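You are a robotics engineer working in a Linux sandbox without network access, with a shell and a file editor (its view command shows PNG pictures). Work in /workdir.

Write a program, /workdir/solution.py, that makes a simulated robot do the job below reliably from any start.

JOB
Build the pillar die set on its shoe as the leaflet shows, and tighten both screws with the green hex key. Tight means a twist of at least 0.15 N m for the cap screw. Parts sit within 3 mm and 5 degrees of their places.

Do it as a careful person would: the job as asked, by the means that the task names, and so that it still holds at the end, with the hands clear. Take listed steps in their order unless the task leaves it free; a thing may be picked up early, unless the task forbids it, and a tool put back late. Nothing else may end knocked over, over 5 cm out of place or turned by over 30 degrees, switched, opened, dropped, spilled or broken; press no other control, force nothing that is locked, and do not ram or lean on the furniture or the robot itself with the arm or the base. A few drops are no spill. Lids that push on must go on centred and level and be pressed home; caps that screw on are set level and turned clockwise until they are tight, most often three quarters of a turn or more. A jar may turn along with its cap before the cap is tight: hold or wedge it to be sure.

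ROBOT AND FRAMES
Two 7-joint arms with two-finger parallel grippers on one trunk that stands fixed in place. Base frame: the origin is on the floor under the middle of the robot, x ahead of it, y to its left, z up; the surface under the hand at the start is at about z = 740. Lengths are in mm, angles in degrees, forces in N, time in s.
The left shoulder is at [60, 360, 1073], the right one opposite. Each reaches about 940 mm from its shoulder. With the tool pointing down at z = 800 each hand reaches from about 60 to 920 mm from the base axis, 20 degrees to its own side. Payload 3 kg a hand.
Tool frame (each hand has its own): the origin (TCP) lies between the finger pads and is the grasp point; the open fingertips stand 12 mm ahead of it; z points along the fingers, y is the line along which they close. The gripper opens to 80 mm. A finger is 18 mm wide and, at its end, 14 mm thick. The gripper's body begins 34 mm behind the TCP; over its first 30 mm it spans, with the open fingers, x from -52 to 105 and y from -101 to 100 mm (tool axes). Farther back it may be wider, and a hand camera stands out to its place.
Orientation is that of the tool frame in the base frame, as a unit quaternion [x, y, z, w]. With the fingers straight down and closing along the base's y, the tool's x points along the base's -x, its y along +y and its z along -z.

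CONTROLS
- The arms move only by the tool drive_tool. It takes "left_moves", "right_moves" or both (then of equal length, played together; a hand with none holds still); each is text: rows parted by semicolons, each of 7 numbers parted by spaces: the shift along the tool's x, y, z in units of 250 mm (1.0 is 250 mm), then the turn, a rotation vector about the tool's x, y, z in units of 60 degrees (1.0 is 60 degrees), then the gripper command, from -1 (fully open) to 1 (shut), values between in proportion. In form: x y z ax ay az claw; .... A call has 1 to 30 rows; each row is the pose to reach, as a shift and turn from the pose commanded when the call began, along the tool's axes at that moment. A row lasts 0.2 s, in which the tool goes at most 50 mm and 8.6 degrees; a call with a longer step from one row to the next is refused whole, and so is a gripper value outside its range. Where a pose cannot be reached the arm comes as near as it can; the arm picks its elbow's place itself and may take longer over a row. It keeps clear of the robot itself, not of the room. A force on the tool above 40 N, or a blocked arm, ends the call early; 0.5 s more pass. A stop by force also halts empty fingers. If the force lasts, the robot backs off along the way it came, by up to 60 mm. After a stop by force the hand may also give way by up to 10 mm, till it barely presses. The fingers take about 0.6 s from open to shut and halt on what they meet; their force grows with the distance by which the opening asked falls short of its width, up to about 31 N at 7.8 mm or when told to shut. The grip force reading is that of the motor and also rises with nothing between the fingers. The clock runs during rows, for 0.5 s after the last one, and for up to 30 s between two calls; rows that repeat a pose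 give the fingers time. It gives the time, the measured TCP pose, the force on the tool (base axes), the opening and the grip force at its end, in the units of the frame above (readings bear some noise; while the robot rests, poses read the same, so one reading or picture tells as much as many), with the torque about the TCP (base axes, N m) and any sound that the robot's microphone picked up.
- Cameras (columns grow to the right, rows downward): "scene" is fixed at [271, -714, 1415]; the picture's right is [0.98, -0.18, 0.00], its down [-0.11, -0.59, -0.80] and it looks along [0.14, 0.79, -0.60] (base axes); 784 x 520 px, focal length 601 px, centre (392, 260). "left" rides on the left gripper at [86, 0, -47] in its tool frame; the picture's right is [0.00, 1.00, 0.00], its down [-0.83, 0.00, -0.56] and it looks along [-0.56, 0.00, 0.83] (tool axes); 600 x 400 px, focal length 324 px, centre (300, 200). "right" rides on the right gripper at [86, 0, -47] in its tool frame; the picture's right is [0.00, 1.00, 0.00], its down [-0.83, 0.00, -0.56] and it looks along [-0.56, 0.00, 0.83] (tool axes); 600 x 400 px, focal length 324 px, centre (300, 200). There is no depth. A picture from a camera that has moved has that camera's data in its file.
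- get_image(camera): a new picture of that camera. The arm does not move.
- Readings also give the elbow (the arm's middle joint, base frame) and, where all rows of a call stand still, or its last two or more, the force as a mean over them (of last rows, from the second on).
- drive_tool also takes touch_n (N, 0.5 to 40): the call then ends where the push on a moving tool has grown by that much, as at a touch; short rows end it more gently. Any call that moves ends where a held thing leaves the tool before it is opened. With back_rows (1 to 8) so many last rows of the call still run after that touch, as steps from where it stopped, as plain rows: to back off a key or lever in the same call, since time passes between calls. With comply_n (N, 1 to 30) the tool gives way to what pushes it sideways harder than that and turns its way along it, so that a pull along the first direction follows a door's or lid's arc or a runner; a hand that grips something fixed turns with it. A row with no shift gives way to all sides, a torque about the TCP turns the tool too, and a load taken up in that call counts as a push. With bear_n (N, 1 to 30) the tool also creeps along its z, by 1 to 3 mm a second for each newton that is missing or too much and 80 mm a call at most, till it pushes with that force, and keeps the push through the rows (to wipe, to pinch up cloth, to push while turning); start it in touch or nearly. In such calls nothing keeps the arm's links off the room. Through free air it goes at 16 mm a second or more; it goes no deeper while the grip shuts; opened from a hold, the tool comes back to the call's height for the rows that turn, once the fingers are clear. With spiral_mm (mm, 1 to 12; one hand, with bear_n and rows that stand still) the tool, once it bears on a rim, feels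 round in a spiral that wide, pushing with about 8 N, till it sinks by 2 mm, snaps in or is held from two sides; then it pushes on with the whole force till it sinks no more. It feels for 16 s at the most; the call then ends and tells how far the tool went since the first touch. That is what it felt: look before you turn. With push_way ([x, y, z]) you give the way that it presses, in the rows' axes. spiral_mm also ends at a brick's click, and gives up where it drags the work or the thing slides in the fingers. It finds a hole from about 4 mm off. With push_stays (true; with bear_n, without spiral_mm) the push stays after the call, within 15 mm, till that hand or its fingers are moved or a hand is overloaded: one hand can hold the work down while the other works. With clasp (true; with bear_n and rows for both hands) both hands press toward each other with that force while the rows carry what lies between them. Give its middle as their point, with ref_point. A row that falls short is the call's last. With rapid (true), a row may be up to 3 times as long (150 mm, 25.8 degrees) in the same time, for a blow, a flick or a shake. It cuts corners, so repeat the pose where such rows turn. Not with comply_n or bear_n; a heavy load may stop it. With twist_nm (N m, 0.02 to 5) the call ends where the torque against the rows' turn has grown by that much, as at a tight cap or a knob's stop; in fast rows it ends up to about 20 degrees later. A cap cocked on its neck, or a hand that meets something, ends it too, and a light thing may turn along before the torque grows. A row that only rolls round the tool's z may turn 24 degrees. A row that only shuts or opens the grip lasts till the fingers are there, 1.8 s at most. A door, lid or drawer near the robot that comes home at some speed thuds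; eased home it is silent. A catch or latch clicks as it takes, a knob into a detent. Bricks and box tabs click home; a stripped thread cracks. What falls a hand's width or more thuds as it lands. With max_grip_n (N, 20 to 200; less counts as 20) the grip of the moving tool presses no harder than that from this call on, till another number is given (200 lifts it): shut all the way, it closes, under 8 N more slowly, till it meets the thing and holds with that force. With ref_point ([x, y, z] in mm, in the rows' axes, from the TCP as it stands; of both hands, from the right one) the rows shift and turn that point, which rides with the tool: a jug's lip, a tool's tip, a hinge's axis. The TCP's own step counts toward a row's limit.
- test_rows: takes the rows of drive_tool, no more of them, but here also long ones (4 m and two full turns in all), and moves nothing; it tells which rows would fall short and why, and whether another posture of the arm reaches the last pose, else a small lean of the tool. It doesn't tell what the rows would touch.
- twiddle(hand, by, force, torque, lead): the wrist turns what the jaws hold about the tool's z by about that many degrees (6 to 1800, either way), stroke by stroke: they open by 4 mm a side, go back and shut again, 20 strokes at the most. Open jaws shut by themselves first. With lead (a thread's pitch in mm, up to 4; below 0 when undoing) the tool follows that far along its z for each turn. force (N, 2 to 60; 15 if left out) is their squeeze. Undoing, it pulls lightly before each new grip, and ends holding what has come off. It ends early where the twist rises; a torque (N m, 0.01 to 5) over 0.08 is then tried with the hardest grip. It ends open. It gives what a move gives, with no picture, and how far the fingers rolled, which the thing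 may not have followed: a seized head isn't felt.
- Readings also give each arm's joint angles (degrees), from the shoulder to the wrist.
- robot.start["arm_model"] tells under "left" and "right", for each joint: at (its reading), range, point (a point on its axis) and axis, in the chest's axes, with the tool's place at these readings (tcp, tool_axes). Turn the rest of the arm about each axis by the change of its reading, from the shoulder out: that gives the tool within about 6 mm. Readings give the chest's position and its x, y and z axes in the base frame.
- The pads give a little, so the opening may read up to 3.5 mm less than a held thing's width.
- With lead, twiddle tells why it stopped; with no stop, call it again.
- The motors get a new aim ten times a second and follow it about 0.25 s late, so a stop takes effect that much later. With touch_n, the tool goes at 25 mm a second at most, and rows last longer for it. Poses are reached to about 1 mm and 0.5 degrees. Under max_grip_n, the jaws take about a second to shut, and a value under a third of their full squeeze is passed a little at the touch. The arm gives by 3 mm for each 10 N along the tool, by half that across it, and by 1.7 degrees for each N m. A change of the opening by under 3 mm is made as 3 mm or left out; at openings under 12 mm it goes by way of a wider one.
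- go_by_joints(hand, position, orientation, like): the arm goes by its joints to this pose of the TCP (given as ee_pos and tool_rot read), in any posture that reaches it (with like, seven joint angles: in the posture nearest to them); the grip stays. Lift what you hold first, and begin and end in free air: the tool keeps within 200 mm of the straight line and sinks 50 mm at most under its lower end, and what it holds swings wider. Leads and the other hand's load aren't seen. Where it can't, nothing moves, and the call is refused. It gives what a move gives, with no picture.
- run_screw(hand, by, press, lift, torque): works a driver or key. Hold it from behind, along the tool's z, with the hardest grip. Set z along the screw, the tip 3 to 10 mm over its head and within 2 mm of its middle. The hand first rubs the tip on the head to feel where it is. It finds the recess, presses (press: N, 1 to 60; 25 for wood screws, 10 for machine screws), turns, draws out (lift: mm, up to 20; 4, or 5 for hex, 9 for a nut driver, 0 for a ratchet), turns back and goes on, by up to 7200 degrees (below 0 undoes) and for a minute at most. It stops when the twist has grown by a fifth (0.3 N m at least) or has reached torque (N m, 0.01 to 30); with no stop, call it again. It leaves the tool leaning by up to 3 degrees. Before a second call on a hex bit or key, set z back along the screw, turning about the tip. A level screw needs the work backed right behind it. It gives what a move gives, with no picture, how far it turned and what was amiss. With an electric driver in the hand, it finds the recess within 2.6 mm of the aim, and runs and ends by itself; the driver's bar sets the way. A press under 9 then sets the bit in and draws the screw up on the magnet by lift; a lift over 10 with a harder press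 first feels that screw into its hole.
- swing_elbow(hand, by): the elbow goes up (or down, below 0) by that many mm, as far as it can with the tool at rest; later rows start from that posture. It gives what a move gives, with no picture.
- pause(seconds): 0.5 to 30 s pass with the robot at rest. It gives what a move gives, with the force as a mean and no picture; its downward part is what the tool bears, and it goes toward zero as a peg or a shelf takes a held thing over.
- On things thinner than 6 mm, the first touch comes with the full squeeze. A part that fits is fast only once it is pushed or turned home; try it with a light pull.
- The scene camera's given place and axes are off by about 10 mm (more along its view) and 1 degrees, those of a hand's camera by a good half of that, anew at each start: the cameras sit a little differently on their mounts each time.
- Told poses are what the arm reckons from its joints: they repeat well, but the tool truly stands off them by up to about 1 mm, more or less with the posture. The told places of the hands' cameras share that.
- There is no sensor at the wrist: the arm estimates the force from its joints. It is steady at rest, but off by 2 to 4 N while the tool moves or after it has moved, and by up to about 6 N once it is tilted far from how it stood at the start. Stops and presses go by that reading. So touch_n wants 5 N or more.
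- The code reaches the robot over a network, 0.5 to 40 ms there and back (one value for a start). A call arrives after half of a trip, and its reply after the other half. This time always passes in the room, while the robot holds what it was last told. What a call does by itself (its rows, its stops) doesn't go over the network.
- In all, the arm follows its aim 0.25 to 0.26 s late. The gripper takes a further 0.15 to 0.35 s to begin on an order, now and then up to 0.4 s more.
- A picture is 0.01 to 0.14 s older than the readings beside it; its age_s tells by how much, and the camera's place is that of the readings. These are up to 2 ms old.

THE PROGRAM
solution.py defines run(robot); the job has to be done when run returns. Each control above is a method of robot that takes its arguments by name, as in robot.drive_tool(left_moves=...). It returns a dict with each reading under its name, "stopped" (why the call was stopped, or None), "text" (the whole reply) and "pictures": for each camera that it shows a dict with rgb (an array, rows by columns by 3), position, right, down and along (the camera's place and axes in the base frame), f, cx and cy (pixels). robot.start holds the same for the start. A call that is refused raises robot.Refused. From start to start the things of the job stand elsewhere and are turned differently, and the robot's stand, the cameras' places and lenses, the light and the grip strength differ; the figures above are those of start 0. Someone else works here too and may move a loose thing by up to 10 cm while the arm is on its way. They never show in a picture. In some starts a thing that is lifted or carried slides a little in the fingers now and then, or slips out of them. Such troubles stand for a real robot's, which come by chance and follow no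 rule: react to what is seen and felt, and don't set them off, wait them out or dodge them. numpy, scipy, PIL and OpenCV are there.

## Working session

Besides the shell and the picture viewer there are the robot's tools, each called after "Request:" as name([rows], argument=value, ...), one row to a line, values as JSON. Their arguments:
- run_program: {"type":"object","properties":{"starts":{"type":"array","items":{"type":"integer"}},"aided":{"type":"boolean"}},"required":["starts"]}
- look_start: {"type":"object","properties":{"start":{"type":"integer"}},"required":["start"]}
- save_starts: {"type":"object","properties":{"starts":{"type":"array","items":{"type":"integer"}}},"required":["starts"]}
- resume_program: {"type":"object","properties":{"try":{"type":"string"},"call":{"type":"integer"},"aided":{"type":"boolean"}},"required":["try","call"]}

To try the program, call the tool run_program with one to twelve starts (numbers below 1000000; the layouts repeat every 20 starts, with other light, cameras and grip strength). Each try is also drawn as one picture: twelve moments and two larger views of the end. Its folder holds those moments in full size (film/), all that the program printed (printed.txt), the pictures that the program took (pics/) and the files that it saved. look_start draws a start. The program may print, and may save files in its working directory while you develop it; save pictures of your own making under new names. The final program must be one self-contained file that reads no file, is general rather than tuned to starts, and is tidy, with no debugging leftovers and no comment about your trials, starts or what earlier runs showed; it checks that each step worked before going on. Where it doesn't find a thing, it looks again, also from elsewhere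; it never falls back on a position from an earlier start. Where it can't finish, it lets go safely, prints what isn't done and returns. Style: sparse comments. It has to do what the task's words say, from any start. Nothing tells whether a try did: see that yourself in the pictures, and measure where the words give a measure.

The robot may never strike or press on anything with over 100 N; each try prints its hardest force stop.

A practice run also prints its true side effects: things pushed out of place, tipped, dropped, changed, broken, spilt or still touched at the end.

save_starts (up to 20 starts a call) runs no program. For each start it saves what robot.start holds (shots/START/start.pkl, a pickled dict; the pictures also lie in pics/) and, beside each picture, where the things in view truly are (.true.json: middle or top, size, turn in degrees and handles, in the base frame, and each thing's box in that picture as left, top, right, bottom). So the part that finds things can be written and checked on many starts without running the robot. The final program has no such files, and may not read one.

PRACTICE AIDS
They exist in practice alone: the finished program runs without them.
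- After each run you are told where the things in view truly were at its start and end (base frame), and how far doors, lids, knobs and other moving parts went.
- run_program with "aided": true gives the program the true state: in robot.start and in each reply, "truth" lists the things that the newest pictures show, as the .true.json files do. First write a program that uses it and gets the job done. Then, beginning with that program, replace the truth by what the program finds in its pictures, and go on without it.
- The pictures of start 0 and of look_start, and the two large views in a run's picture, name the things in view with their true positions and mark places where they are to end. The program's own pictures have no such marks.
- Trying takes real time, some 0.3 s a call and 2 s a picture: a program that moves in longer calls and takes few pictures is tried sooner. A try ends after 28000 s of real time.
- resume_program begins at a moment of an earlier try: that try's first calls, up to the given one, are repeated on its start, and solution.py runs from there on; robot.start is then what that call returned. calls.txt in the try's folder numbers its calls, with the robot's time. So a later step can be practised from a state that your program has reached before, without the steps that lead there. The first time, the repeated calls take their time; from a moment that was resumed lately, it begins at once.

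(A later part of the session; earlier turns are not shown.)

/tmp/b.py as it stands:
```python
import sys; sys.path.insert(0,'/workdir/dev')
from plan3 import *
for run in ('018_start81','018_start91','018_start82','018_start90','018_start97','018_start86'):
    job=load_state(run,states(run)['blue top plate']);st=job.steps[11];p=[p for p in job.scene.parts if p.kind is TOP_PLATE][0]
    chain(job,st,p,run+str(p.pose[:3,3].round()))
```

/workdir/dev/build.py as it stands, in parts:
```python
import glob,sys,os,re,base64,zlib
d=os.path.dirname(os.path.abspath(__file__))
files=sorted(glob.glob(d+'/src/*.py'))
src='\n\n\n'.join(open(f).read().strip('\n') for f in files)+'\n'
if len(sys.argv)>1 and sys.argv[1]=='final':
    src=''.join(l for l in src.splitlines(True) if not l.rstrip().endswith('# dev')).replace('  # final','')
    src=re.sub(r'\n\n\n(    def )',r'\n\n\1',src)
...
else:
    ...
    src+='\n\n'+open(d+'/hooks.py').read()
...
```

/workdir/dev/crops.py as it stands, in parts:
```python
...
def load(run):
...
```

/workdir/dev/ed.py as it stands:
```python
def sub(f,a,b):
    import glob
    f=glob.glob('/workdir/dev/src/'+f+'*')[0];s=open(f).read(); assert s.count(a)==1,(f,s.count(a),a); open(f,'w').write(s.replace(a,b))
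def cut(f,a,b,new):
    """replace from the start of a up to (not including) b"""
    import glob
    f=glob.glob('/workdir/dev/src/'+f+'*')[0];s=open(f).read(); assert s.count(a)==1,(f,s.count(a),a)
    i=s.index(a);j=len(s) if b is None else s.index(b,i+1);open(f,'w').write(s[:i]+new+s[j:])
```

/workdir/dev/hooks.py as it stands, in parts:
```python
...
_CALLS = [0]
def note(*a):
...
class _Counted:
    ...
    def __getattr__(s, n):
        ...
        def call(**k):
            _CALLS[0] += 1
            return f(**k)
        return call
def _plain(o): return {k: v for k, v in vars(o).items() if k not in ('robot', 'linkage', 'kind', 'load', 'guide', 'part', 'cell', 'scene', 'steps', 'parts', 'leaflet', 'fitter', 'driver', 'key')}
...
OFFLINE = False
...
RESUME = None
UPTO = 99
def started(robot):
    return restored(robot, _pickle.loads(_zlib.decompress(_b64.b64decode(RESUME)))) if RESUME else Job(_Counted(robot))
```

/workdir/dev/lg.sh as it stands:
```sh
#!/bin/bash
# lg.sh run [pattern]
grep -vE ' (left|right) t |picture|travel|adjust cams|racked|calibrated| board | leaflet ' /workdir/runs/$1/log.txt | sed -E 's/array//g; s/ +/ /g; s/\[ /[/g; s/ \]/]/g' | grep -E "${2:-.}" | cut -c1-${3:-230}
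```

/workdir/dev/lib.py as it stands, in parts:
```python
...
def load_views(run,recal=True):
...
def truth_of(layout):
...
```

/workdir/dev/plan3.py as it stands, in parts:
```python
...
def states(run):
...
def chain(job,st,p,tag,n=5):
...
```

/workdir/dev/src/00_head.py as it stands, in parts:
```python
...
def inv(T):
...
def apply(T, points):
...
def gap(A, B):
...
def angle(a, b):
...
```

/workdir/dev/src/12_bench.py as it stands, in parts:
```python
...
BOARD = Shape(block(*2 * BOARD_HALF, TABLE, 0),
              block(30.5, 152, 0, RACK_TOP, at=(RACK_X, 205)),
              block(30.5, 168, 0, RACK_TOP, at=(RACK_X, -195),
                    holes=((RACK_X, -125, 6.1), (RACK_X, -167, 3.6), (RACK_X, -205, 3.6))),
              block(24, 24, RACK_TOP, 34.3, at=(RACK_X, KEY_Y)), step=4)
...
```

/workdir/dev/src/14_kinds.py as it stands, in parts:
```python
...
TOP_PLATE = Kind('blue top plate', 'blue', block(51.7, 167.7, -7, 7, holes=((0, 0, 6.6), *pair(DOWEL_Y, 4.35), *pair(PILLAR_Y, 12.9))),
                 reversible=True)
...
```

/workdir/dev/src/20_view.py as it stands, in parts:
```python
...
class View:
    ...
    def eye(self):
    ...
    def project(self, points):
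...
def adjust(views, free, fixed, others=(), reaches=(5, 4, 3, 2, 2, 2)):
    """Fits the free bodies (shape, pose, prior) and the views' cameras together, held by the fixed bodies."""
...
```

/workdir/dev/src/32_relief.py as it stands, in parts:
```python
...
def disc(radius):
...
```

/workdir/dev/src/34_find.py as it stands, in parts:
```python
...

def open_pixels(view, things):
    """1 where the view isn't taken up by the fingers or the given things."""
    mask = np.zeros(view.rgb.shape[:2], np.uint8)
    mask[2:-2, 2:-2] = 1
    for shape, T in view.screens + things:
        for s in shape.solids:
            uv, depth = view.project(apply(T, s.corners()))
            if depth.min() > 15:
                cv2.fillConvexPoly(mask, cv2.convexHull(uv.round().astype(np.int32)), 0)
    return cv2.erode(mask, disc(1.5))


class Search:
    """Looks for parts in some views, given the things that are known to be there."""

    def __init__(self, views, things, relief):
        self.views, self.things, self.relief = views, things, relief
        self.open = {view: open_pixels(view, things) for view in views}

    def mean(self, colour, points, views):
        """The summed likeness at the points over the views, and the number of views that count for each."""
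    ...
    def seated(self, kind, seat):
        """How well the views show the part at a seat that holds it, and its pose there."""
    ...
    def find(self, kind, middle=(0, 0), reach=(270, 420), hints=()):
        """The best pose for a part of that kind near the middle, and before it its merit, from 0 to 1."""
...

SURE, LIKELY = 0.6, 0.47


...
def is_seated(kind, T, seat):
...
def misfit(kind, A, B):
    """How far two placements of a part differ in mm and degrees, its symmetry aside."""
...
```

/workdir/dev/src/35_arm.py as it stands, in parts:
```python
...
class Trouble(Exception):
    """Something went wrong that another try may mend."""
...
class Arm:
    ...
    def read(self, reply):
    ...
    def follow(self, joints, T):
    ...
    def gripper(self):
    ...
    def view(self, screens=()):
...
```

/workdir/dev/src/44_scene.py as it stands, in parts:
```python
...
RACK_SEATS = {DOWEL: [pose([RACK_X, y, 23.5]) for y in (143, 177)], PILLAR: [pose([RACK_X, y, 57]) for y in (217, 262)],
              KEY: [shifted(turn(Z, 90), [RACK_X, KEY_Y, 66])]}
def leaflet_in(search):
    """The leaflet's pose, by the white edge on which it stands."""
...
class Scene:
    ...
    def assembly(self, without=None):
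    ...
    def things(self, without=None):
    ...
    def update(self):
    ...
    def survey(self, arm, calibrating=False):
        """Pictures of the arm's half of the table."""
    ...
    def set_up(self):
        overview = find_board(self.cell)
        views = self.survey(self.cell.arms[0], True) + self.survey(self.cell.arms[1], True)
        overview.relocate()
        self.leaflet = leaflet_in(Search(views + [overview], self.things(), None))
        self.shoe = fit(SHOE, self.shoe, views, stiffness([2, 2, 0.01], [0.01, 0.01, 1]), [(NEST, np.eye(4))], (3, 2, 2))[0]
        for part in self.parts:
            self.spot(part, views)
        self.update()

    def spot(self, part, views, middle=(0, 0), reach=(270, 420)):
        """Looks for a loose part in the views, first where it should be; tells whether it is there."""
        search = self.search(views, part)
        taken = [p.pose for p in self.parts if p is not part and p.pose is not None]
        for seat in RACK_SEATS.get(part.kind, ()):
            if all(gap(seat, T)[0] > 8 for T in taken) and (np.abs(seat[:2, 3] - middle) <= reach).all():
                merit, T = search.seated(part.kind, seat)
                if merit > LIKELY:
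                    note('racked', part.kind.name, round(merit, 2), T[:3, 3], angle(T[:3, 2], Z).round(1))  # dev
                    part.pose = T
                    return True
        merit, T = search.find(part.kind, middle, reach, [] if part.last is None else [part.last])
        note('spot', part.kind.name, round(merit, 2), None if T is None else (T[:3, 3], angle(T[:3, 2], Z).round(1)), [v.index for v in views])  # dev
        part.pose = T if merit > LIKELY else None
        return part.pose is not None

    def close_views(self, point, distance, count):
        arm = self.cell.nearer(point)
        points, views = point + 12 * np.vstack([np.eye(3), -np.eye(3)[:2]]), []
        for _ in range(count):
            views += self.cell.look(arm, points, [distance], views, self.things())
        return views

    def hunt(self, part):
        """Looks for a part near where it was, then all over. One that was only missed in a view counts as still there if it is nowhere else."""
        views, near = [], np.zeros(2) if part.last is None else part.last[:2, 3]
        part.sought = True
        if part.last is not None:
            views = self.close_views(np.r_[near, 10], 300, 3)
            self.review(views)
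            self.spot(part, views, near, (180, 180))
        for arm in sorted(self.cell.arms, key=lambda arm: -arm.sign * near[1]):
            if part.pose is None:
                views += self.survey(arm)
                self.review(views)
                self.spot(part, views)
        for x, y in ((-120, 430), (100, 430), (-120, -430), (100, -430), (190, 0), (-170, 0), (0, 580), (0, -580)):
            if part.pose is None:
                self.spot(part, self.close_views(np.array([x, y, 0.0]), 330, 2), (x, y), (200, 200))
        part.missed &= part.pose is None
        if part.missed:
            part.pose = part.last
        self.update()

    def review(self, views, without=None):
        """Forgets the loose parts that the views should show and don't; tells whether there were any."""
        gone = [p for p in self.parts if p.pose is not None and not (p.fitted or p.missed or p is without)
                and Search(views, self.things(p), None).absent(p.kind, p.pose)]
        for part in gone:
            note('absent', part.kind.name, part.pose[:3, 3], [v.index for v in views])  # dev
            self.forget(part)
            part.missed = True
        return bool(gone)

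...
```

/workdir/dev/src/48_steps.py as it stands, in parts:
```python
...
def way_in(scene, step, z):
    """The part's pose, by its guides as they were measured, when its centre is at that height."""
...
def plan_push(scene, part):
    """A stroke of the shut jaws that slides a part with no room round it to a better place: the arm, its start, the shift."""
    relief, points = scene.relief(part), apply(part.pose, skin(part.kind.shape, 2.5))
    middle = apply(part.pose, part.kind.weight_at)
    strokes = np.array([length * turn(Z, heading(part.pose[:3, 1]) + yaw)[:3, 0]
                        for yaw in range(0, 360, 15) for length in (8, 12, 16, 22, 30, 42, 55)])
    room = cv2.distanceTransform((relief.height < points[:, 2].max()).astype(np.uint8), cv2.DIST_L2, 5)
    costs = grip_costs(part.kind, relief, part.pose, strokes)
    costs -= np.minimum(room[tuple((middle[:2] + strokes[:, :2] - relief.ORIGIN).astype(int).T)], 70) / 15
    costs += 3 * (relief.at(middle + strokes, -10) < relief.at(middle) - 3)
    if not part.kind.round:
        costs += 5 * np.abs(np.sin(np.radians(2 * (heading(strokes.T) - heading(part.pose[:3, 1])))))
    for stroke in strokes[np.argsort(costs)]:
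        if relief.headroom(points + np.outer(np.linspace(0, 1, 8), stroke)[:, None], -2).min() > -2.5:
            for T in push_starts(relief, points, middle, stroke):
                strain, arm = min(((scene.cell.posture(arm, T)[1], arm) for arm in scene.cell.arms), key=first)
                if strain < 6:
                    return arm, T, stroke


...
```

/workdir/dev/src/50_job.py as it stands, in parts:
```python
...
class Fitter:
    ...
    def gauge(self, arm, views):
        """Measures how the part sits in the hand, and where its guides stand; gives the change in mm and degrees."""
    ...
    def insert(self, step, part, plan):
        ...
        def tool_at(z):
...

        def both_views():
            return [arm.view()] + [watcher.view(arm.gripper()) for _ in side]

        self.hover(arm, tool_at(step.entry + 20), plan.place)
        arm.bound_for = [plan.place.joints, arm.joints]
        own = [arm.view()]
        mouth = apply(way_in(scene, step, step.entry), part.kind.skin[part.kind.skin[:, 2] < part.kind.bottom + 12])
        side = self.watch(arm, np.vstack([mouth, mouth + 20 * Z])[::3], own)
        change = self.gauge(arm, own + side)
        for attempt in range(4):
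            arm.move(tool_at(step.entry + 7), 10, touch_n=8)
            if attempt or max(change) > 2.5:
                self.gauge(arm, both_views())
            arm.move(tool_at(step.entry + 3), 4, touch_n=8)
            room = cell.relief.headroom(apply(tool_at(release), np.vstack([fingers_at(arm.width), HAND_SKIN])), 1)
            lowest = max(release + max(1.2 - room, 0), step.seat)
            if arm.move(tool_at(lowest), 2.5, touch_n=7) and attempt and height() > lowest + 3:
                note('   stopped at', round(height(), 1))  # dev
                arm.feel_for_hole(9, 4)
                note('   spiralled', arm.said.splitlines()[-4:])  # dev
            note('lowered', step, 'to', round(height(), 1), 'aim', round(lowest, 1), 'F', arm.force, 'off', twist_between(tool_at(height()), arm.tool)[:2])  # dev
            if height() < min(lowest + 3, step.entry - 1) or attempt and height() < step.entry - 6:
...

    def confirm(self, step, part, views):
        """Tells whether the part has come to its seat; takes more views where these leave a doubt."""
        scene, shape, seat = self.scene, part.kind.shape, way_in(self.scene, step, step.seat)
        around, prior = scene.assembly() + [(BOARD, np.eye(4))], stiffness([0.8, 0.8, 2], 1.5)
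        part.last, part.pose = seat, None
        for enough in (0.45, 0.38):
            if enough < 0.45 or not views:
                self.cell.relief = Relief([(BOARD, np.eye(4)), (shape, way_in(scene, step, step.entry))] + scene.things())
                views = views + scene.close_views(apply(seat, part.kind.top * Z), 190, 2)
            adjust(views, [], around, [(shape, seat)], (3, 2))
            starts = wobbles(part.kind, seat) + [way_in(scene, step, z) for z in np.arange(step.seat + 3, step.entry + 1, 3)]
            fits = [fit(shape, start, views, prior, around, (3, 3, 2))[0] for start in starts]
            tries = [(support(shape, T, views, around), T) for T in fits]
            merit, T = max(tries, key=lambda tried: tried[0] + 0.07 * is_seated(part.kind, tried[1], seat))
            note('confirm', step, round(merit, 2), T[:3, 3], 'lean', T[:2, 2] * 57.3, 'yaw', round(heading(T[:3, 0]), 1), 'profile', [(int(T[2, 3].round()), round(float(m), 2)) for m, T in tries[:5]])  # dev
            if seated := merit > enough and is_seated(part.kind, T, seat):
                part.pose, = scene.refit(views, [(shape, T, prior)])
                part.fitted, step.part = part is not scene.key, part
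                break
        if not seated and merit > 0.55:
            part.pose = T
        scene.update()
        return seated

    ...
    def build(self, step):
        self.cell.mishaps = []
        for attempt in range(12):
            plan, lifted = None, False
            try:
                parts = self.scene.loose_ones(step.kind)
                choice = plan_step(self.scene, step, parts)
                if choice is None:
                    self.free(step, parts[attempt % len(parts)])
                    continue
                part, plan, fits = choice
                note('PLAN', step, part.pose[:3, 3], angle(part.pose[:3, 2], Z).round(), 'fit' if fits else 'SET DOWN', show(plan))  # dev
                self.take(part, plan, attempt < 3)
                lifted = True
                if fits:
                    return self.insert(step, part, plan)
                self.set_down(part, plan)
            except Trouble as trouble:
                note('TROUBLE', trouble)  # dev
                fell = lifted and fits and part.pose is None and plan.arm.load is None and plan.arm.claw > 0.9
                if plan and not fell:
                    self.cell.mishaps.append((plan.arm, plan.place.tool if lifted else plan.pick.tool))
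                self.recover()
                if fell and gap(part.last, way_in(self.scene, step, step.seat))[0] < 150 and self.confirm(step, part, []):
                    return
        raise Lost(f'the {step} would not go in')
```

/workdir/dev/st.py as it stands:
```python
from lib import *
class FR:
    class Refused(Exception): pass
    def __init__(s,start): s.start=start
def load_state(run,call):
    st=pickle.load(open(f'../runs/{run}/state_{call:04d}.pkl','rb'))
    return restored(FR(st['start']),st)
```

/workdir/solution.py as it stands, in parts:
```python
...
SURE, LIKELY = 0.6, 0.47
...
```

```bash
cd /workdir/dev; export OMP_NUM_THREADS=1; cat > /tmp/e.py <<'E'
import sys; sys.path.insert(0,'/workdir/dev')
from ed import *
cut('34','def open_pixels','class Search','''def open_pixels(view, things):
    """1 where the view isn't taken up by the fingers or the given things."""
    mask = np.zeros(view.rgb.shape[:2], np.uint8)
    mask[2:-2, 2:-2] = 1
    for shape, T in view.screens + things:
        for s in shape.solids:
            corners = apply(T, s.corners())
            depth = (corners - view.eye) @ view.camera[:3, 2] - 15
            ahead, behind = corners[depth > 0], corners[depth <= 0, None]
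            cuts = ahead + (behind - ahead) * (depth[depth > 0] / (depth[depth > 0] - depth[depth <= 0, None]))[..., None]
            if len(ahead):
                uv = view.project(np.vstack([ahead, *cuts]))[0]
                cv2.fillConvexPoly(mask, cv2.convexHull(uv.round().astype(np.int32)), 0)
    return cv2.erode(mask, disc(1.5))


''')
sub('44','''        for part in self.parts:
            self.spot(part, views)
        self.update()
''','''        for part in self.parts:
            merit, T = self.spot(part, views)
            part.pose = T if merit > LIKELY else None
        self.update()
''')
cut('44','    def spot(self','    def close_views','''    def spot(self, part, views, middle=(0, 0), reach=(270, 420), hint=None):
        """Looks for a loose part in the views, first where it should be; gives the merit and the pose of the best find."""
        search = self.search(views, part)
        taken = [p.pose for p in self.parts if p is not part and p.pose is not None]
        for seat in RACK_SEATS.get(part.kind, ()):
            if all(gap(seat, T)[0] > 8 for T in taken) and (np.abs(seat[:2, 3] - middle) <= reach).all():
                merit, T = search.seated(part.kind, seat)
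                if merit > LIKELY:
                    note('racked', part.kind.name, round(merit, 2), T[:3, 3], angle(T[:3, 2], Z).round(1))  # dev
                    return merit, T
        merit, T = search.find(part.kind, middle, reach, [] if hint is None else [hint])
        note('spot', part.kind.name, round(merit, 2), None if T is None else (T[:3, 3], angle(T[:3, 2], Z).round(1)), [v.index for v in views])  # dev
        return merit, T

''')
cut('44','    def hunt(self','    def review','''    def rounds(self, last):
        """Ever wider looks for a part that was last seen there: the views, the middle of their ground and its reach."""
        views, near = [], np.zeros(2) if last is None else last[:2, 3]
        if last is not None:
            views = self.close_views(np.r_[near, 10], 300, 3)
            yield views, near, (180, 180)
        for arm in sorted(self.cell.arms, key=lambda arm: -arm.sign * near[1]):
            views = views + self.survey(arm)
            yield views, (0, 0), (270, 420)
        for x, y in ((-120, 430), (100, 430), (-120, -430), (100, -430), (190, 0), (-170, 0), (0, 580), (0, -580)):
            yield self.close_views(np.array([x, y, 0.0]), 330, 2), (x, y), (200, 200)

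    def hunt(self, part):
        """Looks for a part till it is sure of it. One that was only missed in a view counts as still there if it is nowhere else."""
        part.sought, best = True, (LIKELY, None)
        for views, middle, reach in self.rounds(part.last):
            self.review(views)
            merit, T = self.spot(part, views, middle, reach, part.last)
            if DOUBTFUL < merit < SURE:
                merit, T = self.spot(part, self.close_views(T[:3, 3], 210, 3), T[:2, 3], (24, 24), T)
            best = max(best, (merit, T), key=first)
            if merit > CLEAR:
                break
        part.missed &= best[1] is None
        part.pose = part.last if part.missed else best[1]
        self.update()

''')
sub('34','''SURE, LIKELY = 0.6, 0.47
''','''SURE, CLEAR, LIKELY, DOUBTFUL = 0.6, 0.55, 0.47, 0.4
''')
E
python3 /tmp/e.py; grep -H "confirm" ../runs/01[78]*/log.txt | grep -v "hex key" | python3 -c "
import sys,re
for l in sys.stdin:
    m=re.search(r'confirm (.*?) (0\.\d+) \[',l)
    if m and float(m[2])<0.56: print(l[8:200].rstrip())
"
```

```text
017_start61/log.txt:1718.0 c362 confirm guide bush on the left 0.5 [-24.98  64.37  87.14] lean [-1.31  0.06] yaw 0.0 profile [(87, 0.5), (90, 0.38), (93, 0.39), (96, 0.23), (99, 0.26)]
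017_start61/log.txt:1804.6 c393 confirm guide bush on the right 0.52 [-25.34 -63.92  86.95] lean [-1.09 -0.31] yaw -0.0 profile [(87, 0.52), (89, 0.36), (93, 0.37), (96, 0.27), (99, 0.2)]
017_start61/log.txt:2073.5 c482 confirm punch 0.51 [-24.9    0.8   78.83] lean [-0.4   0.77] yaw -0.4 profile [(78, 0.5), (79, 0.51), (85, 0.41), (88, 0.22), (92, 0.16)]
017_start64/log.txt:2238.5 c530 confirm cap screw on the left 0.55 [-25.05  26.75 105.26] lean [-0.29  0.49] yaw 0.3 profile [(105, 0.55), (108, 0.32), (112, 0.22), (114, 0.21), (116, 0.22)]
017_start64/log.txt:2417.1 c591 confirm cap screw on the right 0.47 [-24.52 -27.87 104.91] lean [-0.26 -0.1 ] yaw 0.4 profile [(105, 0.47), (107, 0.29), (111, 0.23), (114, 0.21), (116, 0.19)]
017_start65/log.txt:2431.2 c545 confirm punch 0.53 [-24.54  -0.62  78.29] lean [0.6  1.02] yaw 0.2 profile [(78, 0.53), (79, 0.52), (85, 0.47), (85, 0.46), (91, 0.25)]
017_start65/log.txt:2894.2 c709 confirm cap screw on the right 0.49 [-24.31 -27.05 105.09] lean [ 0.7  -1.02] yaw 0.0 profile [(105, 0.49), (108, 0.25), (112, 0.25), (113, 0.2), (117, 0.21)]
017_start67/log.txt:2193.2 c482 confirm punch 0.46 [-25.66  -0.84  77.73] lean [ 0.08 -0.13] yaw 0.0 profile [(78, 0.46), (79, 0.44), (85, 0.35), (85, 0.35), (92, 0.22)]
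017_start67/log.txt:2643.7 c643 confirm cap screw on the right 0.51 [-25.68 -27.86 104.87] lean [ 0.63 -0.94] yaw -0.1 profile [(105, 0.51), (108, 0.29), (112, 0.28), (114, 0.27), (117, 0.23)]
017_start72/log.txt:1068.7 c135 confirm dowel on the right 0.52 [-25.63 -26.83  31.85] lean [ 0.44 -0.18] yaw 0.0 profile [(31, 0.51), (32, 0.52), (35, 0.43), (42, 0.44), (42, 0.43)]
017_start72/log.txt:2357.9 c604 confirm cap screw on the left 0.48 [-24.82  27.09 105.11] lean [-0.64  0.59] yaw -0.8 profile [(105, 0.48), (108, 0.34), (111, 0.24), (114, 0.14), (117, 0.21)]
017_start72/log.txt:2526.3 c664 confirm cap screw on the right 0.45 [-24.79 -26.13 105.35] lean [0.45 0.39] yaw -0.5 profile [(105, 0.45), (107, 0.26), (111, 0.21), (115, 0.19), (117, 0.22)]
017_start73/log.txt:1401.2 c218 confirm die button 0.47 [-25.76  -0.33  37.36] lean [-0.72 -1.  ] yaw 0.0 profile [(32, 0.4), (36, 0.44), (37, 0.47), (41, 0.3), (45, 0.26)]
017_start73/log.txt:2619.5 c599 confirm cap screw on the left 0.54 [-25.05  27.05 105.06] lean [-0.32  0.66] yaw 0.1 profile [(105, 0.54), (107, 0.28), (111, 0.27), (114, 0.21), (115, 0.18)]
017_start73/log.txt:2776.2 c660 confirm cap screw on the right 0.45 [-24.97 -26.97 104.96] lean [ 0.42 -0.24] yaw 0.0 profile [(105, 0.45), (107, 0.25), (111, 0.2), (114, 0.22), (117, 0.26)]
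017_start73/log.txt:2790.4 c667 confirm cap screw on the right 0.52 [-24.79 -27.22 104.96] lean [-0.1 -0.4] yaw 0.0 profile [(105, 0.52), (108, 0.3), (112, 0.25), (114, 0.24), (117, 0.23)]
017_start74/log.txt:2609.6 c638 confirm cap screw on the left 0.53 [-25.4   26.16 105.36] lean [-0.1   1.18] yaw 0.1 profile [(105, 0.53), (108, 0.29), (111, 0.22), (114, 0.2), (117, 0.24)]
017_start74/log.txt:2784.7 c702 confirm cap screw on the right 0.53 [-25.08 -27.05 104.84] lean [0.18 0.23] yaw 0.1 profile [(105, 0.53), (107, 0.28), (111, 0.23), (114, 0.17), (117, 0.19)]
017_start77/log.txt:2329.9 c571 confirm cap screw on the left 0.52 [-24.98  26.7  105.44] lean [0.73 1.03] yaw 0.1 profile [(105, 0.52), (107, 0.33), (111, 0.29), (114, 0.32), (116, 0.32)]
017_start78/log.txt:2443.3 c568 confirm cap screw on the right 0.52 [-24.03 -27.53 105.07] lean [-0.17 -0.71] yaw 0.8 profile [(105, 0.52), (107, 0.25), (111, 0.16), (114, 0.13), (117, 0.2)]
018_start82/log.txt:1668.4 c668 confirm cap screw on the right 0.53 [-25.26 -27.89 105.11] lean [ 0.86 -0.95] yaw 0.1 profile [(105, 0.53), (107, 0.26), (112, 0.25), (114, 0.22), (117, 0.22)]
018_start83/log.txt: 197.5 c77 confirm dowel on the left 0.07 [-25.34  27.19  30.56] lean [ 0.22 -0.04] yaw 0.0 profile [(31, 0.07), (34, 0.08), (37, 0.08), (39, 0.07), (42, 0.07)]
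018_start83/log.txt: 206.4 c83 confirm dowel on the left 0.08 [-25.29  27.25  30.42] lean [ 0.34 -0.04] yaw 0.0 profile [(30, 0.08), (35, 0.08), (37, 0.1), (39, 0.08), (42, 0.08)]
018_start83/log.txt:1399.8 c649 confirm dowel on the left 0.54 [-25.15  27.17  31.23] lean [ 0.89 -0.11] yaw 0.0 profile [(31, 0.54), (32, 0.53), (38, 0.45), (38, 0.45), (40, 0.4)]
018_start86/log.txt:1186.1 c468 confirm punch 0.54 [-24.84   0.96  78.27] lean [ 1.27 -0.34] yaw -0.3 profile [(78, 0.54), (81, 0.22), (85, 0.42), (86, 0.3), (92, 0.15)]
018_start88/log.txt:1397.6 c472 confirm guide bush on the right 0.55 [-24.65 -63.63  87.1 ] lean [-0.87 -0.05] yaw 0.0 profile [(87, 0.55), (89, 0.5), (93, 0.46), (94, 0.45), (99, 0.33)]
018_start88/log.txt:1788.2 c558 confirm punch 0.42 [-24.48   0.89  79.32] lean [0.06 0.14] yaw 0.4 profile [(79, 0.42), (80, 0.38), (83, 0.24), (88, 0.18), (91, 0.08)]
018_start88/log.txt:1799.9 c565 confirm punch 0.42 [-24.46   0.93  79.59] lean [0.24 0.24] yaw 0.4 profile [(79, 0.42), (80, 0.42), (83, 0.26), (87, 0.2), (91, 0.18)]
018_start90/log.txt:1144.9 c472 confirm punch 0.54 [-24.52  -0.7   78.59] lean [-0.14 -1.2 ] yaw -0.2 profile [(79, 0.54), (79, 0.37), (85, 0.33), (87, 0.23), (89, 0.16)]
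018_start90/log.txt:1301.4 c537 confirm cap screw on the left 0.45 [-25.07  26.29 105.  ] lean [ 0.24 -0.15] yaw -0.5 profile [(105, 0.45), (108, 0.31), (111, 0.25), (114, 0.21), (116, 0.2)]
018_start90/log.txt:1315.9 c545 confirm cap screw on the left 0.53 [-25.18  26.23 105.04] lean [ 0.45 -0.15] yaw -0.5 profile [(105, 0.53), (107, 0.35), (111, 0.28), (113, 0.22), (117, 0.16)]
018_start97/log.txt: 798.8 c338 confirm guide bush on the left 0.34 [-25.    64.38  87.11] lean [-0.11 -0.37] yaw 0.0 profile [(82, 0.41), (87, 0.34), (90, 0.32), (95, 0.3), (98, 0.28)]
018_start97/log.txt: 807.3 c344 confirm guide bush on the left 0.3 [-25.21  64.35  87.96] lean [-1.32 -0.89] yaw -0.0 profile [(83, 0.37), (88, 0.3), (91, 0.3), (95, 0.27), (98, 0.27)]
018_start97/log.txt:1213.2 c499 confirm punch 0.55 [-25.19   0.42  78.54] lean [ 0.17 -1.  ] yaw 0.1 profile [(79, 0.55), (79, 0.52), (86, 0.4), (86, 0.4), (93, 0.22)]
018_start97/log.txt:1425.4 c591 confirm cap screw on the left 0.51 [-24.84  27.31 105.54] lean [-0.33  0.65] yaw -0.4 profile [(106, 0.51), (108, 0.24), (112, 0.2), (114, 0.2), (117, 0.17)]
018_start97/log.txt:1568.5 c652 confirm cap screw on the right 0.52 [-25.01 -27.29 105.26] lean [ 0.24 -0.18] yaw -0.4 profile [(105, 0.52), (108, 0.31), (111, 0.27), (114, 0.22), (117, 0.24)]
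```

```bash
cd /workdir/dev; export OMP_NUM_THREADS=1; ./lg.sh 018_start97 | awk '$1>740 && $1<900' | cut -c1-200; cat > /tmp/c.py <<'E'
import sys; sys.path.insert(0,'/workdir/dev')
from plan3 import *
import glob
for d in sorted(glob.glob('../runs/01[78]*'))[int(sys.argv[1])::2]:
    run=os.path.basename(d);L=open(d+'/log.txt').read().splitlines();S=states(run);allv=None
    for i,l in enumerate(L):
        m=re.search(r'confirm (.*?) (0\.\d+) \[',l)
        if not m or m[1]=='hex key' or not 0.36<float(m[2])<0.54: continue
        allv=allv or {v.index:v for v in load_views(run)}
        job=load_state(run,S[m[1]]);sc=job.scene;st=[s for s in job.steps if str(s)==m[1]][0]
        idx=[int(l.split()[3]) for l in L[:i] if ' picture ' in l][-2:]
        vs=[allv[j] for j in idx];seat=way_in(sc,st,st.seat)
        p=[p for p in sc.parts if p.kind is st.kind and not p.fitted][0];p.pose=None
        adjust(vs,[],sc.assembly()+[(BOARD,np.eye(4))],[(st.kind.shape,seat)],(3,2))
        t0=time.time();r,T=sc.search(vs,p).find(st.kind,seat[:2,3],(50,50))
        print(run,m[1],m[2],'rival',round(r,2),None if T is None else (T[:3,3].round(),round(angle(T[:3,2],Z))),'%.0fs'%(time.time()-t0),flush=True)
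E
python3 /tmp/c.py 0 > /tmp/c0.txt & python3 /tmp/c.py 1 > /tmp/c1.txt; wait; cat /tmp/c0.txt /tmp/c1.txt
```

```text
 748.7 c312 lowered spring on the right to 50.5 aim 50.6 F [-0.91 2.2 2.8] off [-0.1 -0.36]
 759.9 c320 confirm spring on the right 0.64 [-25.55 -63.76 46.15] lean [-0.65 -1.81] yaw -0.0 profile [(46, 0.64), (47, 0.6), (53, 0.42), (55, 0.39), (59, 0.37)]
 760.2 c320 refit []
 760.2 c320 CHECKPOINT 320 guide bush on the left
 761.3 c320 PLAN guide bush on the left [-116.26 -27.96 15.02] 0.0 fit 1.2 r g0.8 w24 pick 1.0 0/-160 o38 place 0.2 1/ 105 [-25 64 87] t1
 772.1 c326 sighted guide bush 0.63 [0.62 0.34 0.36 0.69 -1.95 0.] 64
 781.3 c330 gripped guide bush want 23.6 got 23.7 off [0.23 -0.48 -0.09]
 788.9 c332 TROUBLE the guide bush slipped out
 798.8 c338 confirm guide bush on the left 0.34 [-25. 64.38 87.11] lean [-0.11 -0.37] yaw 0.0 profile [(82, 0.41), (87, 0.34), (90, 0.32), (95, 0.3), (98, 0.28)]
 807.3 c344 confirm guide bush on the left 0.3 [-25.21 64.35 87.96] lean [-1.32 -0.89] yaw -0.0 profile [(83, 0.37), (88, 0.3), (91, 0.3), (95, 0.27), (98, 0.27)]
 822.1 c353 spot guide bush 0.78 (([-113.3 , -34.93, 15.01]), 0.0) [69, 70, 71]
 822.7 c353 PLAN guide bush on the left [-113.3 -34.93 15.01] 0.0 fit 1.3 r g0.8 w24 pick 1.0 -0/ -30 o38 place 0.3 1/ 105 [-25 64 87] t1
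 828.4 c357 sighted guide bush 0.69 [-0.2 0.37 0.55 0.86 1.48 0.] 72
 836.2 c361 gripped guide bush want 23.6 got 23.7 off [0.02 0.28 0.13]
 859.0 c369 in hand 0.53 [-0.47 -0.04 0.37 -0.25 1.09 0.]
 860.4 c369 refit [('pillar', 0.3, 0.7), ('spring', 0.3, 1.4)]
 860.4 c369 gauged [0.57, 0.56] [-0.43 -0.06 0.46 -0.2 0.71 0.] [-0.01, 0.39] [91, 242]
 893.3 c372 lowered guide bush on the left to 87.7 aim 87.0 F [0.6 -0.9 -0.1] off [0.39 -0.33]
017_start61 guide bush on the left 0.5 rival 0 None 1s
017_start61 guide bush on the right 0.52 rival 0 None 1s
017_start61 punch 0.51 rival 0 None 0s
017_start64 cap screw on the right 0.47 rival 0.44 (array([-55., -71.,  94.]), 100) 3s
017_start67 punch 0.46 rival 0 None 0s
017_start67 cap screw on the right 0.51 rival 0.37 (array([-34., -35., 114.]), 113) 1s
017_start73 die button 0.47 rival 0 None 2s
017_start73 cap screw on the right 0.45 rival 0.43 (array([-20.,  17., 123.]), 92) 5s
017_start73 cap screw on the right 0.52 rival 0 None 0s
017_start77 cap screw on the left 0.52 rival 0.44 (array([-34.,  62., 118.]), 96) 2s
018_start88 punch 0.42 rival 0 None 0s
018_start88 punch 0.42 rival 0.75 (array([-41.,  -3.,  99.]), 85) 1s
018_start90 cap screw on the left 0.45 rival 0.43 (array([-47.,  -5.,  96.]), 77) 1s
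018_start90 cap screw on the left 0.53 rival 0 None 0s
018_start97 cap screw on the left 0.51 rival 0.43 (array([-33.,  20., 112.]), 73) 2s
018_start97 cap screw on the right 0.52 rival 0.49 (array([-28., -37., 111.]), 71) 4s
017_start65 punch 0.53 rival 0 None 0s
017_start65 cap screw on the right 0.49 rival 0.41 (array([-50., -72.,  96.]), 70) 3s
017_start72 dowel on the right 0.52 rival 0.44 (array([-76., -64.,  21.]), 63) 1s
017_start72 cap screw on the left 0.48 rival 0.44 (array([-23.,  16., 111.]), 90) 1s
017_start72 cap screw on the right 0.45 rival 0.38 (array([-29., -35., 112.]), 82) 1s
017_start74 cap screw on the left 0.53 rival 0.35 (array([-40.,  46., 104.]), 92) 3s
017_start74 cap screw on the right 0.53 rival 0.47 (array([-29., -19., 119.]), 109) 3s
017_start78 cap screw on the right 0.52 rival 0.38 (array([-29., -55., 104.]), 91) 2s
018_start82 cap screw on the right 0.53 rival 0.47 (array([-52., -74.,  97.]), 73) 2s
```

```bash
cd /workdir/dev; export OMP_NUM_THREADS=1; cat > /tmp/e.py <<'E'
import sys; sys.path.insert(0,'/workdir/dev')
from ed import *
sub('50','''    def confirm(self, step, part, views):''','''    def confirm(self, step, part, views, least=0.38):''')
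sub('50','''        for enough in (0.45, 0.38):
            if enough < 0.45 or not views:''','''        for enough in (0.5, least):
            if enough == least or not views:''')
sub('50','''            if seated := merit > enough and is_seated(part.kind, T, seat):
''','''            seated = merit > enough and is_seated(part.kind, T, seat)
            if seated and merit < CLEAR:
                seated = scene.search(views, part).find(part.kind, seat[:2, 3], (50, 50))[0] < SURE
            if seated:
''')
sub('50','''        if not seated and merit > 0.55:''','''        if not seated and merit > CLEAR:''')
sub('50','''self.confirm(step, part, []):
                    return
''','''self.confirm(step, part, [], 0.45):
                    return
                if len(self.cell.mishaps) > 6:
                    break
''')
sub('50','''        def both_views():
            return [arm.view()] + [watcher.view(arm.gripper()) for _ in side]

''','''        def both_views():
            return [arm.view()] + [watcher.view(arm.gripper()) for _ in side]

        def measure(views):
            change, tool = self.gauge(arm, views), tool_at(release)
            if gap(tool, plan.place.tool)[1] > 8 and (angle(tool[:3, 2], -Z) > 64 or arm.follow(arm.joints, tool) is None):
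                raise Trouble(f'the {step} has turned in the fingers')
            return change

''')
sub('50','''        change = self.gauge(arm, own + side)
''','''        change = measure(own + side)
''')
sub('50','''                self.gauge(arm, both_views())
''','''                measure(both_views())
''')
sub('48','''for length in (8, 12, 16, 22, 30, 42, 55)])''','''for length in (8, 11, 14, 17, 20, 24, 30, 42, 55)])''')
E
python3 /tmp/e.py
python3 - <<'E'
p='/workdir/dev/hooks.py';s=open(p).read()
s=s.replace("""            _CALLS[0] += 1
""","""            _CALLS[0] += 1
            if not OFFLINE and _time.time() - _T0 > LIMIT: note('ABORT'); raise SystemError('real time limit')
""").replace("UPTO = 99","UPTO = 99\nLIMIT = 5400")
open(p,'w').write(s)
E
python3 build.py; python3 names.py; V=1 python3 /tmp/b.py
```

```text
2305 lines
unused ['run'] ['run', 'UPTO']
OK  018_start81[77. 13.  7.] 1 1s 
      fit 5.5 l g1.2 w52 pick 5.3   0/ -91 o60 place 0.2   0/ -90 [-25   0  85] t0
OK  018_start91[92.  0.  7.] 1 4s 
      fit 7.6 l g3.2 w52 pick 7.3  -0/ -90 o74 place 0.3   0/ -90 [-25   0  85] t0
OK  018_start82[92.  0.  7.] 1 0s 
      fit 5.0 r g1.2 w52 pick 4.9   0/  90 o66 place 0.2   0/  90 [-25   0  85] t0
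OK  018_start90[92. -0.  7.] 1 0s 
      fit 4.2 r g2.7 w52 pick 4.1  -0/  90 o80 place 0.2   0/  90 [-25   0  85] t0
OK  018_start97[92. -0.  7.] 1 0s 
      fit 4.6 l g2.7 w52 pick 4.2   0/ -90 o80 place 0.4   0/ -90 [-25   0  85] t0
OK  018_start86[92.  0.  7.] 1 0s 
      fit 4.4 r g2.7 w52 pick 4.1  -0/  90 o80 place 0.3   0/  90 [-25   0  85] t0
```

```bash
cd /workdir/dev; export OMP_NUM_THREADS=1; cat > /tmp/r.py <<'E'
import sys; sys.path.insert(0,'/workdir/dev')
from plan3 import *
import glob
for d in sorted(glob.glob('../runs/01[78]*'))[int(sys.argv[1])::2]:
    run=os.path.basename(d);S=states(run);c=S['dowel on the left']
    job=load_state(run,c);sc=job.scene;n=pickle.load(open(f'{d}/state_{c:04d}.pkl','rb'))['views']
    vs=[v for v in load_views(run) if v.index<n]
    for v in vs:
        a=[a for a in job.cell.arms if a.side==v.arm.side][0]
        ch=inv(a.bench)@v.told@a.lens@inv(v.camera);v.camera=ch@v.camera;v.screens=[(s,ch@T) for s,T in v.screens];v.arm=a
    old=[p.pose for p in sc.parts]
    for p in sc.parts: p.pose=None
    sc.leaflet=[];sc.leaflet=leaflet_in(Search(vs,sc.things(),None));vs=vs[1:];out=[];t0=time.time()
    for p in sc.parts:
        m,T=sc.spot(p,vs);p.pose=T if m>LIKELY else None
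        e=min([max(misfit(p.kind,T,o)[0],misfit(p.kind,T,o)[1]/4) for q,o in zip(sc.parts,old) if q.kind is p.kind and o is not None],default=-1) if T is not None else 99
        if m<0.6 or e>2 or e<0: out.append((p.kind.name,round(m,2),round(e,1)))
    print(run,'leaflet',sc.leaflet[0][1][:2,3],'%.0fs'%(time.time()-t0),out,flush=True)
    if '91' in run or '81' in run:
        job2=load_state(run,S['blue top plate']);job2.scene.leaflet=sc.leaflet;job2.scene.update()
        os.environ['V']='1';chain(job2,job2.steps[11],[p for p in job2.scene.parts if p.kind is TOP_PLATE][0],run)
E
python3 /tmp/r.py 0 > /tmp/c0.txt & python3 /tmp/r.py 1 > /tmp/c1.txt; wait; cat /tmp/c0.txt /tmp/c1.txt
```

```text
017_start61 leaflet [182.   8.] 15s [('cap screw', 0.78, 183.8)]
017_start64 leaflet [218.   4.] 15s []
017_start67 leaflet [202.  68.] 17s [('dowel', 0.57, 0.0)]Traceback (most recent call last):
  File "/tmp/r.py", line 5, in <module>
    run=os.path.basename(d);S=states(run);c=S['dowel on the left']
                                            ~^^^^^^^^^^^^^^^^^^^^^
KeyError: 'dowel on the left'
Traceback (most recent call last):
  File "/tmp/r.py", line 5, in <module>
    run=os.path.basename(d);S=states(run);c=S['dowel on the left']
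                                            ~^^^^^^^^^^^^^^^^^^^^^
KeyError: 'dowel on the left'
```

```bash
cd /workdir/dev; export OMP_NUM_THREADS=1; sed -i "s/run=os.path.basename(d);S=states(run);c=S\['dowel on the left'\]/run=os.path.basename(d);S=states(run)\n    if 'dowel on the left' not in S: continue\n    c=S['dowel on the left']/" /tmp/r.py; python3 /tmp/r.py 0 > /tmp/c0.txt & python3 /tmp/r.py 1 > /tmp/c1.txt; wait; cat /tmp/c0.txt /tmp/c1.txt; ./lg.sh 017_start61 "spot cap" | head
```

```text
017_start61 leaflet [182.   8.] 15s [('cap screw', 0.78, 183.8)]
017_start64 leaflet [218.   4.] 15s []
017_start67 leaflet [202.  68.] 17s [('dowel', 0.57, 0.0)]
017_start73 leaflet [210. -80.] 16s [('stripper bridge', 0.5, 0.0)]
017_start77 leaflet [182.  48.] 15s []
018_start81 leaflet [182.   8.] 15s []
OK  018_start81 1 1s 
      fit 5.5 l g1.2 w52 pick 5.3   0/ -91 o60 place 0.2   0/ -90 [-25   0  85] t0
018_start83 leaflet [214. -24.] 16s [('dowel', 0.59, 0.0), ('dowel', 0.59, 0.0)]
018_start88 leaflet [206.  80.] 19s [('punch', 0.47, 1.8), ('cap screw', 0.33, 500.6)]
018_start90 leaflet [174.  20.] 13s [('dowel', 0.59, 0.0), ('punch', 0.5, 0.0)]
018_start97 leaflet [182.  44.] 17s []
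017_start65 leaflet [178. 136.] 16s []
017_start72 leaflet [206.  96.] 16s []
017_start74 leaflet [206. -68.] 15s []
017_start78 leaflet [162.  68.] 18s [('guide pillar', 0.57, 0.0)]
018_start82 leaflet [170.  24.] 16s [('hex key', 0.58, 0.0)]
018_start86 leaflet [194.  80.] 16s []
018_start89 leaflet [202.  52.] 17s []
018_start91 leaflet [150. -20.] 14s [('dowel', 0.58, 0.0)]
OK  018_start91 2 9s 
      PUSH [-11.  -0.   0.]
      fit 5.4 r g1.2 w52 pick 5.2   0/  90 o60 place 0.1   0/  90 [-25   0  85] t0
 853.8 c59 spot cap screw 0.7 (([138.62, -208.67, -0.56]), 116.2) [1, 2, 3, 4, 5, 6, 7, 8, 9, 10, 11, 12, 13, 14, 15, 16, 17, 18]
 855.2 c59 spot cap screw 0.63 (([223.13, -97.18, 75.19]), 66.0) [1, 2, 3, 4, 5, 6, 7, 8, 9, 10, 11, 12, 13, 14, 15, 16, 17, 18]
2204.0 c529 spot cap screw 0.41 (([212.27, -139.06, 44.79]), 92.4) [97, 98, 99]
2238.9 c544 spot cap screw 0.82 (([-20.17, -301.37, -6.51]), 82.2) [97, 98, 99, 100, 101, 102, 103, 104]
2314.5 c566 spot cap screw 0.82 (([-17.72, -302.78, -6.52]), 82.2) [106, 107, 108]
2408.9 c596 spot cap screw 0.8 (([-16.54, -249.21, 5.47]), 82.2) [111, 112, 113]
2768.3 c732 spot cap screw 0.81 (([138.63, -208.58, -1.08]), 114.8) [149, 150, 151]
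2922.0 c755 spot cap screw 0.79 (([138.75, -208.81, -1.56]), 114.4) [153, 154, 155]
```

```bash
cd /workdir/dev; export OMP_NUM_THREADS=1; ./lg.sh 018_start88 "spot (cap|punch)" 110| head -8; python3 -c "
from lib import *
for t in truth_of(8):
    if t[0] in('cap screw','punch'): print(t)"
```

```text
 132.4 c59 spot punch 0.52 (([-154.02, -263.49, -3.56]), 83.3) [1, 2, 3, 4, 5, 6, 7, 8, 9, 10, 11, 12, 13, 14,
 136.5 c59 spot cap screw 0.72 (([137.17, 90.19, -6.52]), 82.2) [1, 2, 3, 4, 5, 6, 7, 8, 9, 10, 11, 12, 13, 14
 140.1 c59 spot cap screw 0.33 (([-276.68, 371.77, -5.39]), 112.9) [1, 2, 3, 4, 5, 6, 7, 8, 9, 10, 11, 12, 13,
 189.7 c75 spot cap screw 0.34 (([-285.48, 371.72, -5.28]), 90.3) [19, 20, 21, 22, 23]
 220.8 c92 spot cap screw 0.34 (([-285.48, 371.72, -5.28]), 90.3) [19, 20, 21, 22, 23, 24, 25, 26, 27, 28]
 236.7 c98 spot cap screw 0.43 (([-309.67, 490.61, -6.52]), 82.2) [29, 30]
 249.8 c104 spot cap screw 0.43 (([221.72, 613.67, -4.74]), 92.5) [31, 32]
 261.1 c110 spot cap screw 0.72 (([-134.95, -234.4 , -0.98]), 46.2) [33, 34]
('cap screw', array([-135., -234.,    0.]), 43, -145.0)
('cap screw', array([137.,  90.,  -7.]), 81, 41.0)
```

```bash
cd /workdir/dev; export OMP_NUM_THREADS=1; (REP=2 timeout 560 python3 plan3.py 018_start82 0 2 3 5 7 > /tmp/c0.txt 2>&1 &  REP=2 timeout 560 python3 plan3.py 018_start82 9 11 12 13 14 > /tmp/c1.txt 2>&1; wait); cut -c1-150 /tmp/c0.txt /tmp/c1.txt
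```

```text
OK  dowel on the rest [0. 0. 1.] at [-106. -312.   10.] 1 1s ['fit 1.1']
OK  dowel on the rest [0. 0. 1.] at [55. 30. 22.] 1 0s ['fit 1.2']
OK  dowel on the rest [-1.  0.  0.] at [  86. -338.   -7.] 1 2s ['fit10.5']
OK  dowel on the rest [-1.  0.  0.] at [-188.  156.   -7.] 1 2s ['fit11.8']
OK  die plate rest [0. 0. 1.] at [-66. 338.  -6.] 1 1s ['fit 1.3']
OK  die plate rest [0. 0. 1.] at [ -32. -182.    6.] 1 1s ['fit 6.4']
OK  die plate rest [-0. -1.  0.] at [  52. -329.   27.] 1 1s ['fit 6.1']
OK  die plate rest [-0. -1.  0.] at [-49. 317.  27.] 1 7s ['fit 9.3']
OK  die plate rest [-1.  0.  0.] at [  -4. -144.   26.] 2 8s ['SET14.5', 'fit 6.0']
OK  die plate rest [-1.  0.  0.] at [-156.  248.   14.] 2 8s ['SET14.1', 'fit 5.9']
OK  die button rest [0. 0. 1.] at [-106.  247.   10.] 1 3s ['fit 3.0']
OK  die button rest [0. 0. 1.] at [ -89. -216.   10.] 1 3s ['fit 3.0']
OK  die button rest [-1.  0.  0.] at [ 84. 114.  11.] 2 24s ['SET13.0', 'fit 7.8']
OK  die button rest [-1.  0.  0.] at [-113. -244.   11.] 1 13s ['fit 8.3']
OK  guide pillar rest [0. 0. 1.] at [  50. -226.   56.] 1 1s ['fit 1.5']
OK  guide pillar rest [0. 0. 1.] at [-169.  328.   44.] 1 0s ['fit 1.6']
OK  guide pillar rest [-1.  0.  0.] at [-198.  185.   -4.] 1 0s ['fit 6.8']
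OK  guide pillar rest [-1.  0.  0.] at [  35. -207.    8.] 1 0s ['fit 7.1']
OK  spring on th rest [0. 0. 1.] at [ 11. 314.  13.] 1 6s ['fit 3.0']
OK  spring on th rest [0. 0. 1.] at [-25. 166.  25.] 1 4s ['fit 2.9']
OK  spring on th rest [-1.  0.  0.] at [-175.  251.    3.] 1 1s ['fit 5.7']
OK  spring on th rest [-1.  0.  0.] at [-29. 332.   3.] 1 2s ['fit 6.2']
OK  guide bush o rest [0. 0. 1.] at [-106. -312.    3.] 1 1s ['fit 1.1']
OK  guide bush o rest [0. 0. 1.] at [  86. -338.    3.] 1 0s ['fit 1.0']
OK  guide bush o rest [-0.99  0.   -0.13] at [-188.  156.    2.] 1 0s ['fit 7.4']
OK  guide bush o rest [-0.99  0.   -0.13] at [ -52. -321.    2.] 2 3s ['SET 7.3', 'fit 5.8']
OK  guide bush o rest [-0.  0. -1.] at [ 35. 100.  15.] 2 4s ['SET13.7', 'fit 6.1']
OK  guide bush o rest [-0.  0. -1.] at [-66. 338.   3.] 2 3s ['SET12.9', 'fit 5.9']
OK  blue top pla rest [0. 0. 1.] at [-15. 194.   7.] 1 1s ['fit 1.2']
OK  blue top pla rest [0. 0. 1.] at [ -32. -182.    7.] 1 1s ['fit 6.7']
OK  blue top pla rest [-0. -1.  0.] at [56. 78. 84.] 1 1s ['fit 5.5']
OK  blue top pla rest [-0. -1.  0.] at [  52. -329.   72.] 1 0s ['fit 5.3']
OK  blue top pla rest [-1.  0.  0.] at [  -4. -144.   26.] 2 4s ['SET15.3', 'fit 5.3']
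OK  blue top pla rest [-1.  0.  0.] at [-156.  248.   14.] 2 5s ['SET13.4', 'fit 5.4']
OK  punch rest [0. 0. 1.] at [142. 187.  10.] 1 1s ['fit 2.8']
OK  punch rest [0. 0. 1.] at [-106.  247.   22.] 1 1s ['fit 2.8']
OK  punch rest [-1.    0.    0.08] at [ -89. -216.    8.] 1 0s ['fit 6.7']
OK  punch rest [-1.    0.    0.08] at [ 84. 114.   8.] 1 1s ['fit11.1']
OK  punch rest [-0.  0. -1.] at [-113. -244.   22.] 2 7s ['SET13.8', 'fit 6.9']
OK  punch rest [-0.  0. -1.] at [  50. -226.   22.] 2 4s ['SET14.9', 'fit 6.8']
OK  shank plate rest [0. 0. 1.] at [-169.  328.    7.] 1 2s ['fit 1.4']
OK  shank plate rest [0. 0. 1.] at [-198.  185.    7.] 1 0s ['fit 1.4']
OK  shank plate rest [-0. -1.  0.] at [  35. -207.   38.] 2 10s ['SET 7.8', 'fit 1.0']
OK  shank plate rest [-0. -1.  0.] at [ 11. 314.  26.] 1 1s ['fit 5.3']
OK  shank plate rest [-1.  0.  0.] at [-25. 166.  15.] 1 0s ['fit 6.5']
OK  shank plate rest [-1.  0.  0.] at [-175.  251.    3.] 1 0s ['fit 7.0']
OK  shank plate rest [-0.   -0.65 -0.76] at [ -26. -229.   21.] 2 5s ['SET 8.3', 'fit 5.4']
OK  shank plate rest [-0.   -0.65 -0.76] at [-22. 197.  21.] 2 6s ['SET 8.3', 'fit 5.3']
OK  shank plate rest [-0.24 -0.57 -0.79] at [   3. -206.   21.] 2 6s ['SET 9.5', 'fit 6.0']
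OK  shank plate rest [-0.24 -0.57 -0.79] at [-29. 332.   9.] 2 6s ['SET 8.7', 'fit 5.6']
OK  shank plate rest [-0.  0. -1.] at [85. 70. 19.] 2 6s ['SET11.2', 'fit 6.4']
OK  shank plate rest [-0.  0. -1.] at [ 73. -10.  19.] 3 13s ['SET27.7', 'SET11.5', 'fit 6.4']
OK  cap screw on rest [0. 0. 1.] at [ 76. 203.  14.] 1 1s ['fit 2.1']
OK  cap screw on rest [0. 0. 1.] at [ -58. -340.    2.] 1 0s ['fit 2.1']
OK  cap screw on rest [-0.99  0.    0.14] at [ 87. 328.  -7.] 1 1s ['fit11.6']
OK  cap screw on rest [-0.99  0.    0.14] at [-52. 326.  -7.] 1 2s ['fit 9.2']
OK  cap screw on rest [-0.  0. -1.] at [-24. 172.  14.] 2 17s ['SET23.5', 'fit 8.7']
OK  cap screw on rest [-0.  0. -1.] at [-33. 247.  14.] 2 10s ['SET17.7', 'fit 8.1']
```

```bash
cd /workdir/dev; python3 build.py
```

```text
2305 lines
```

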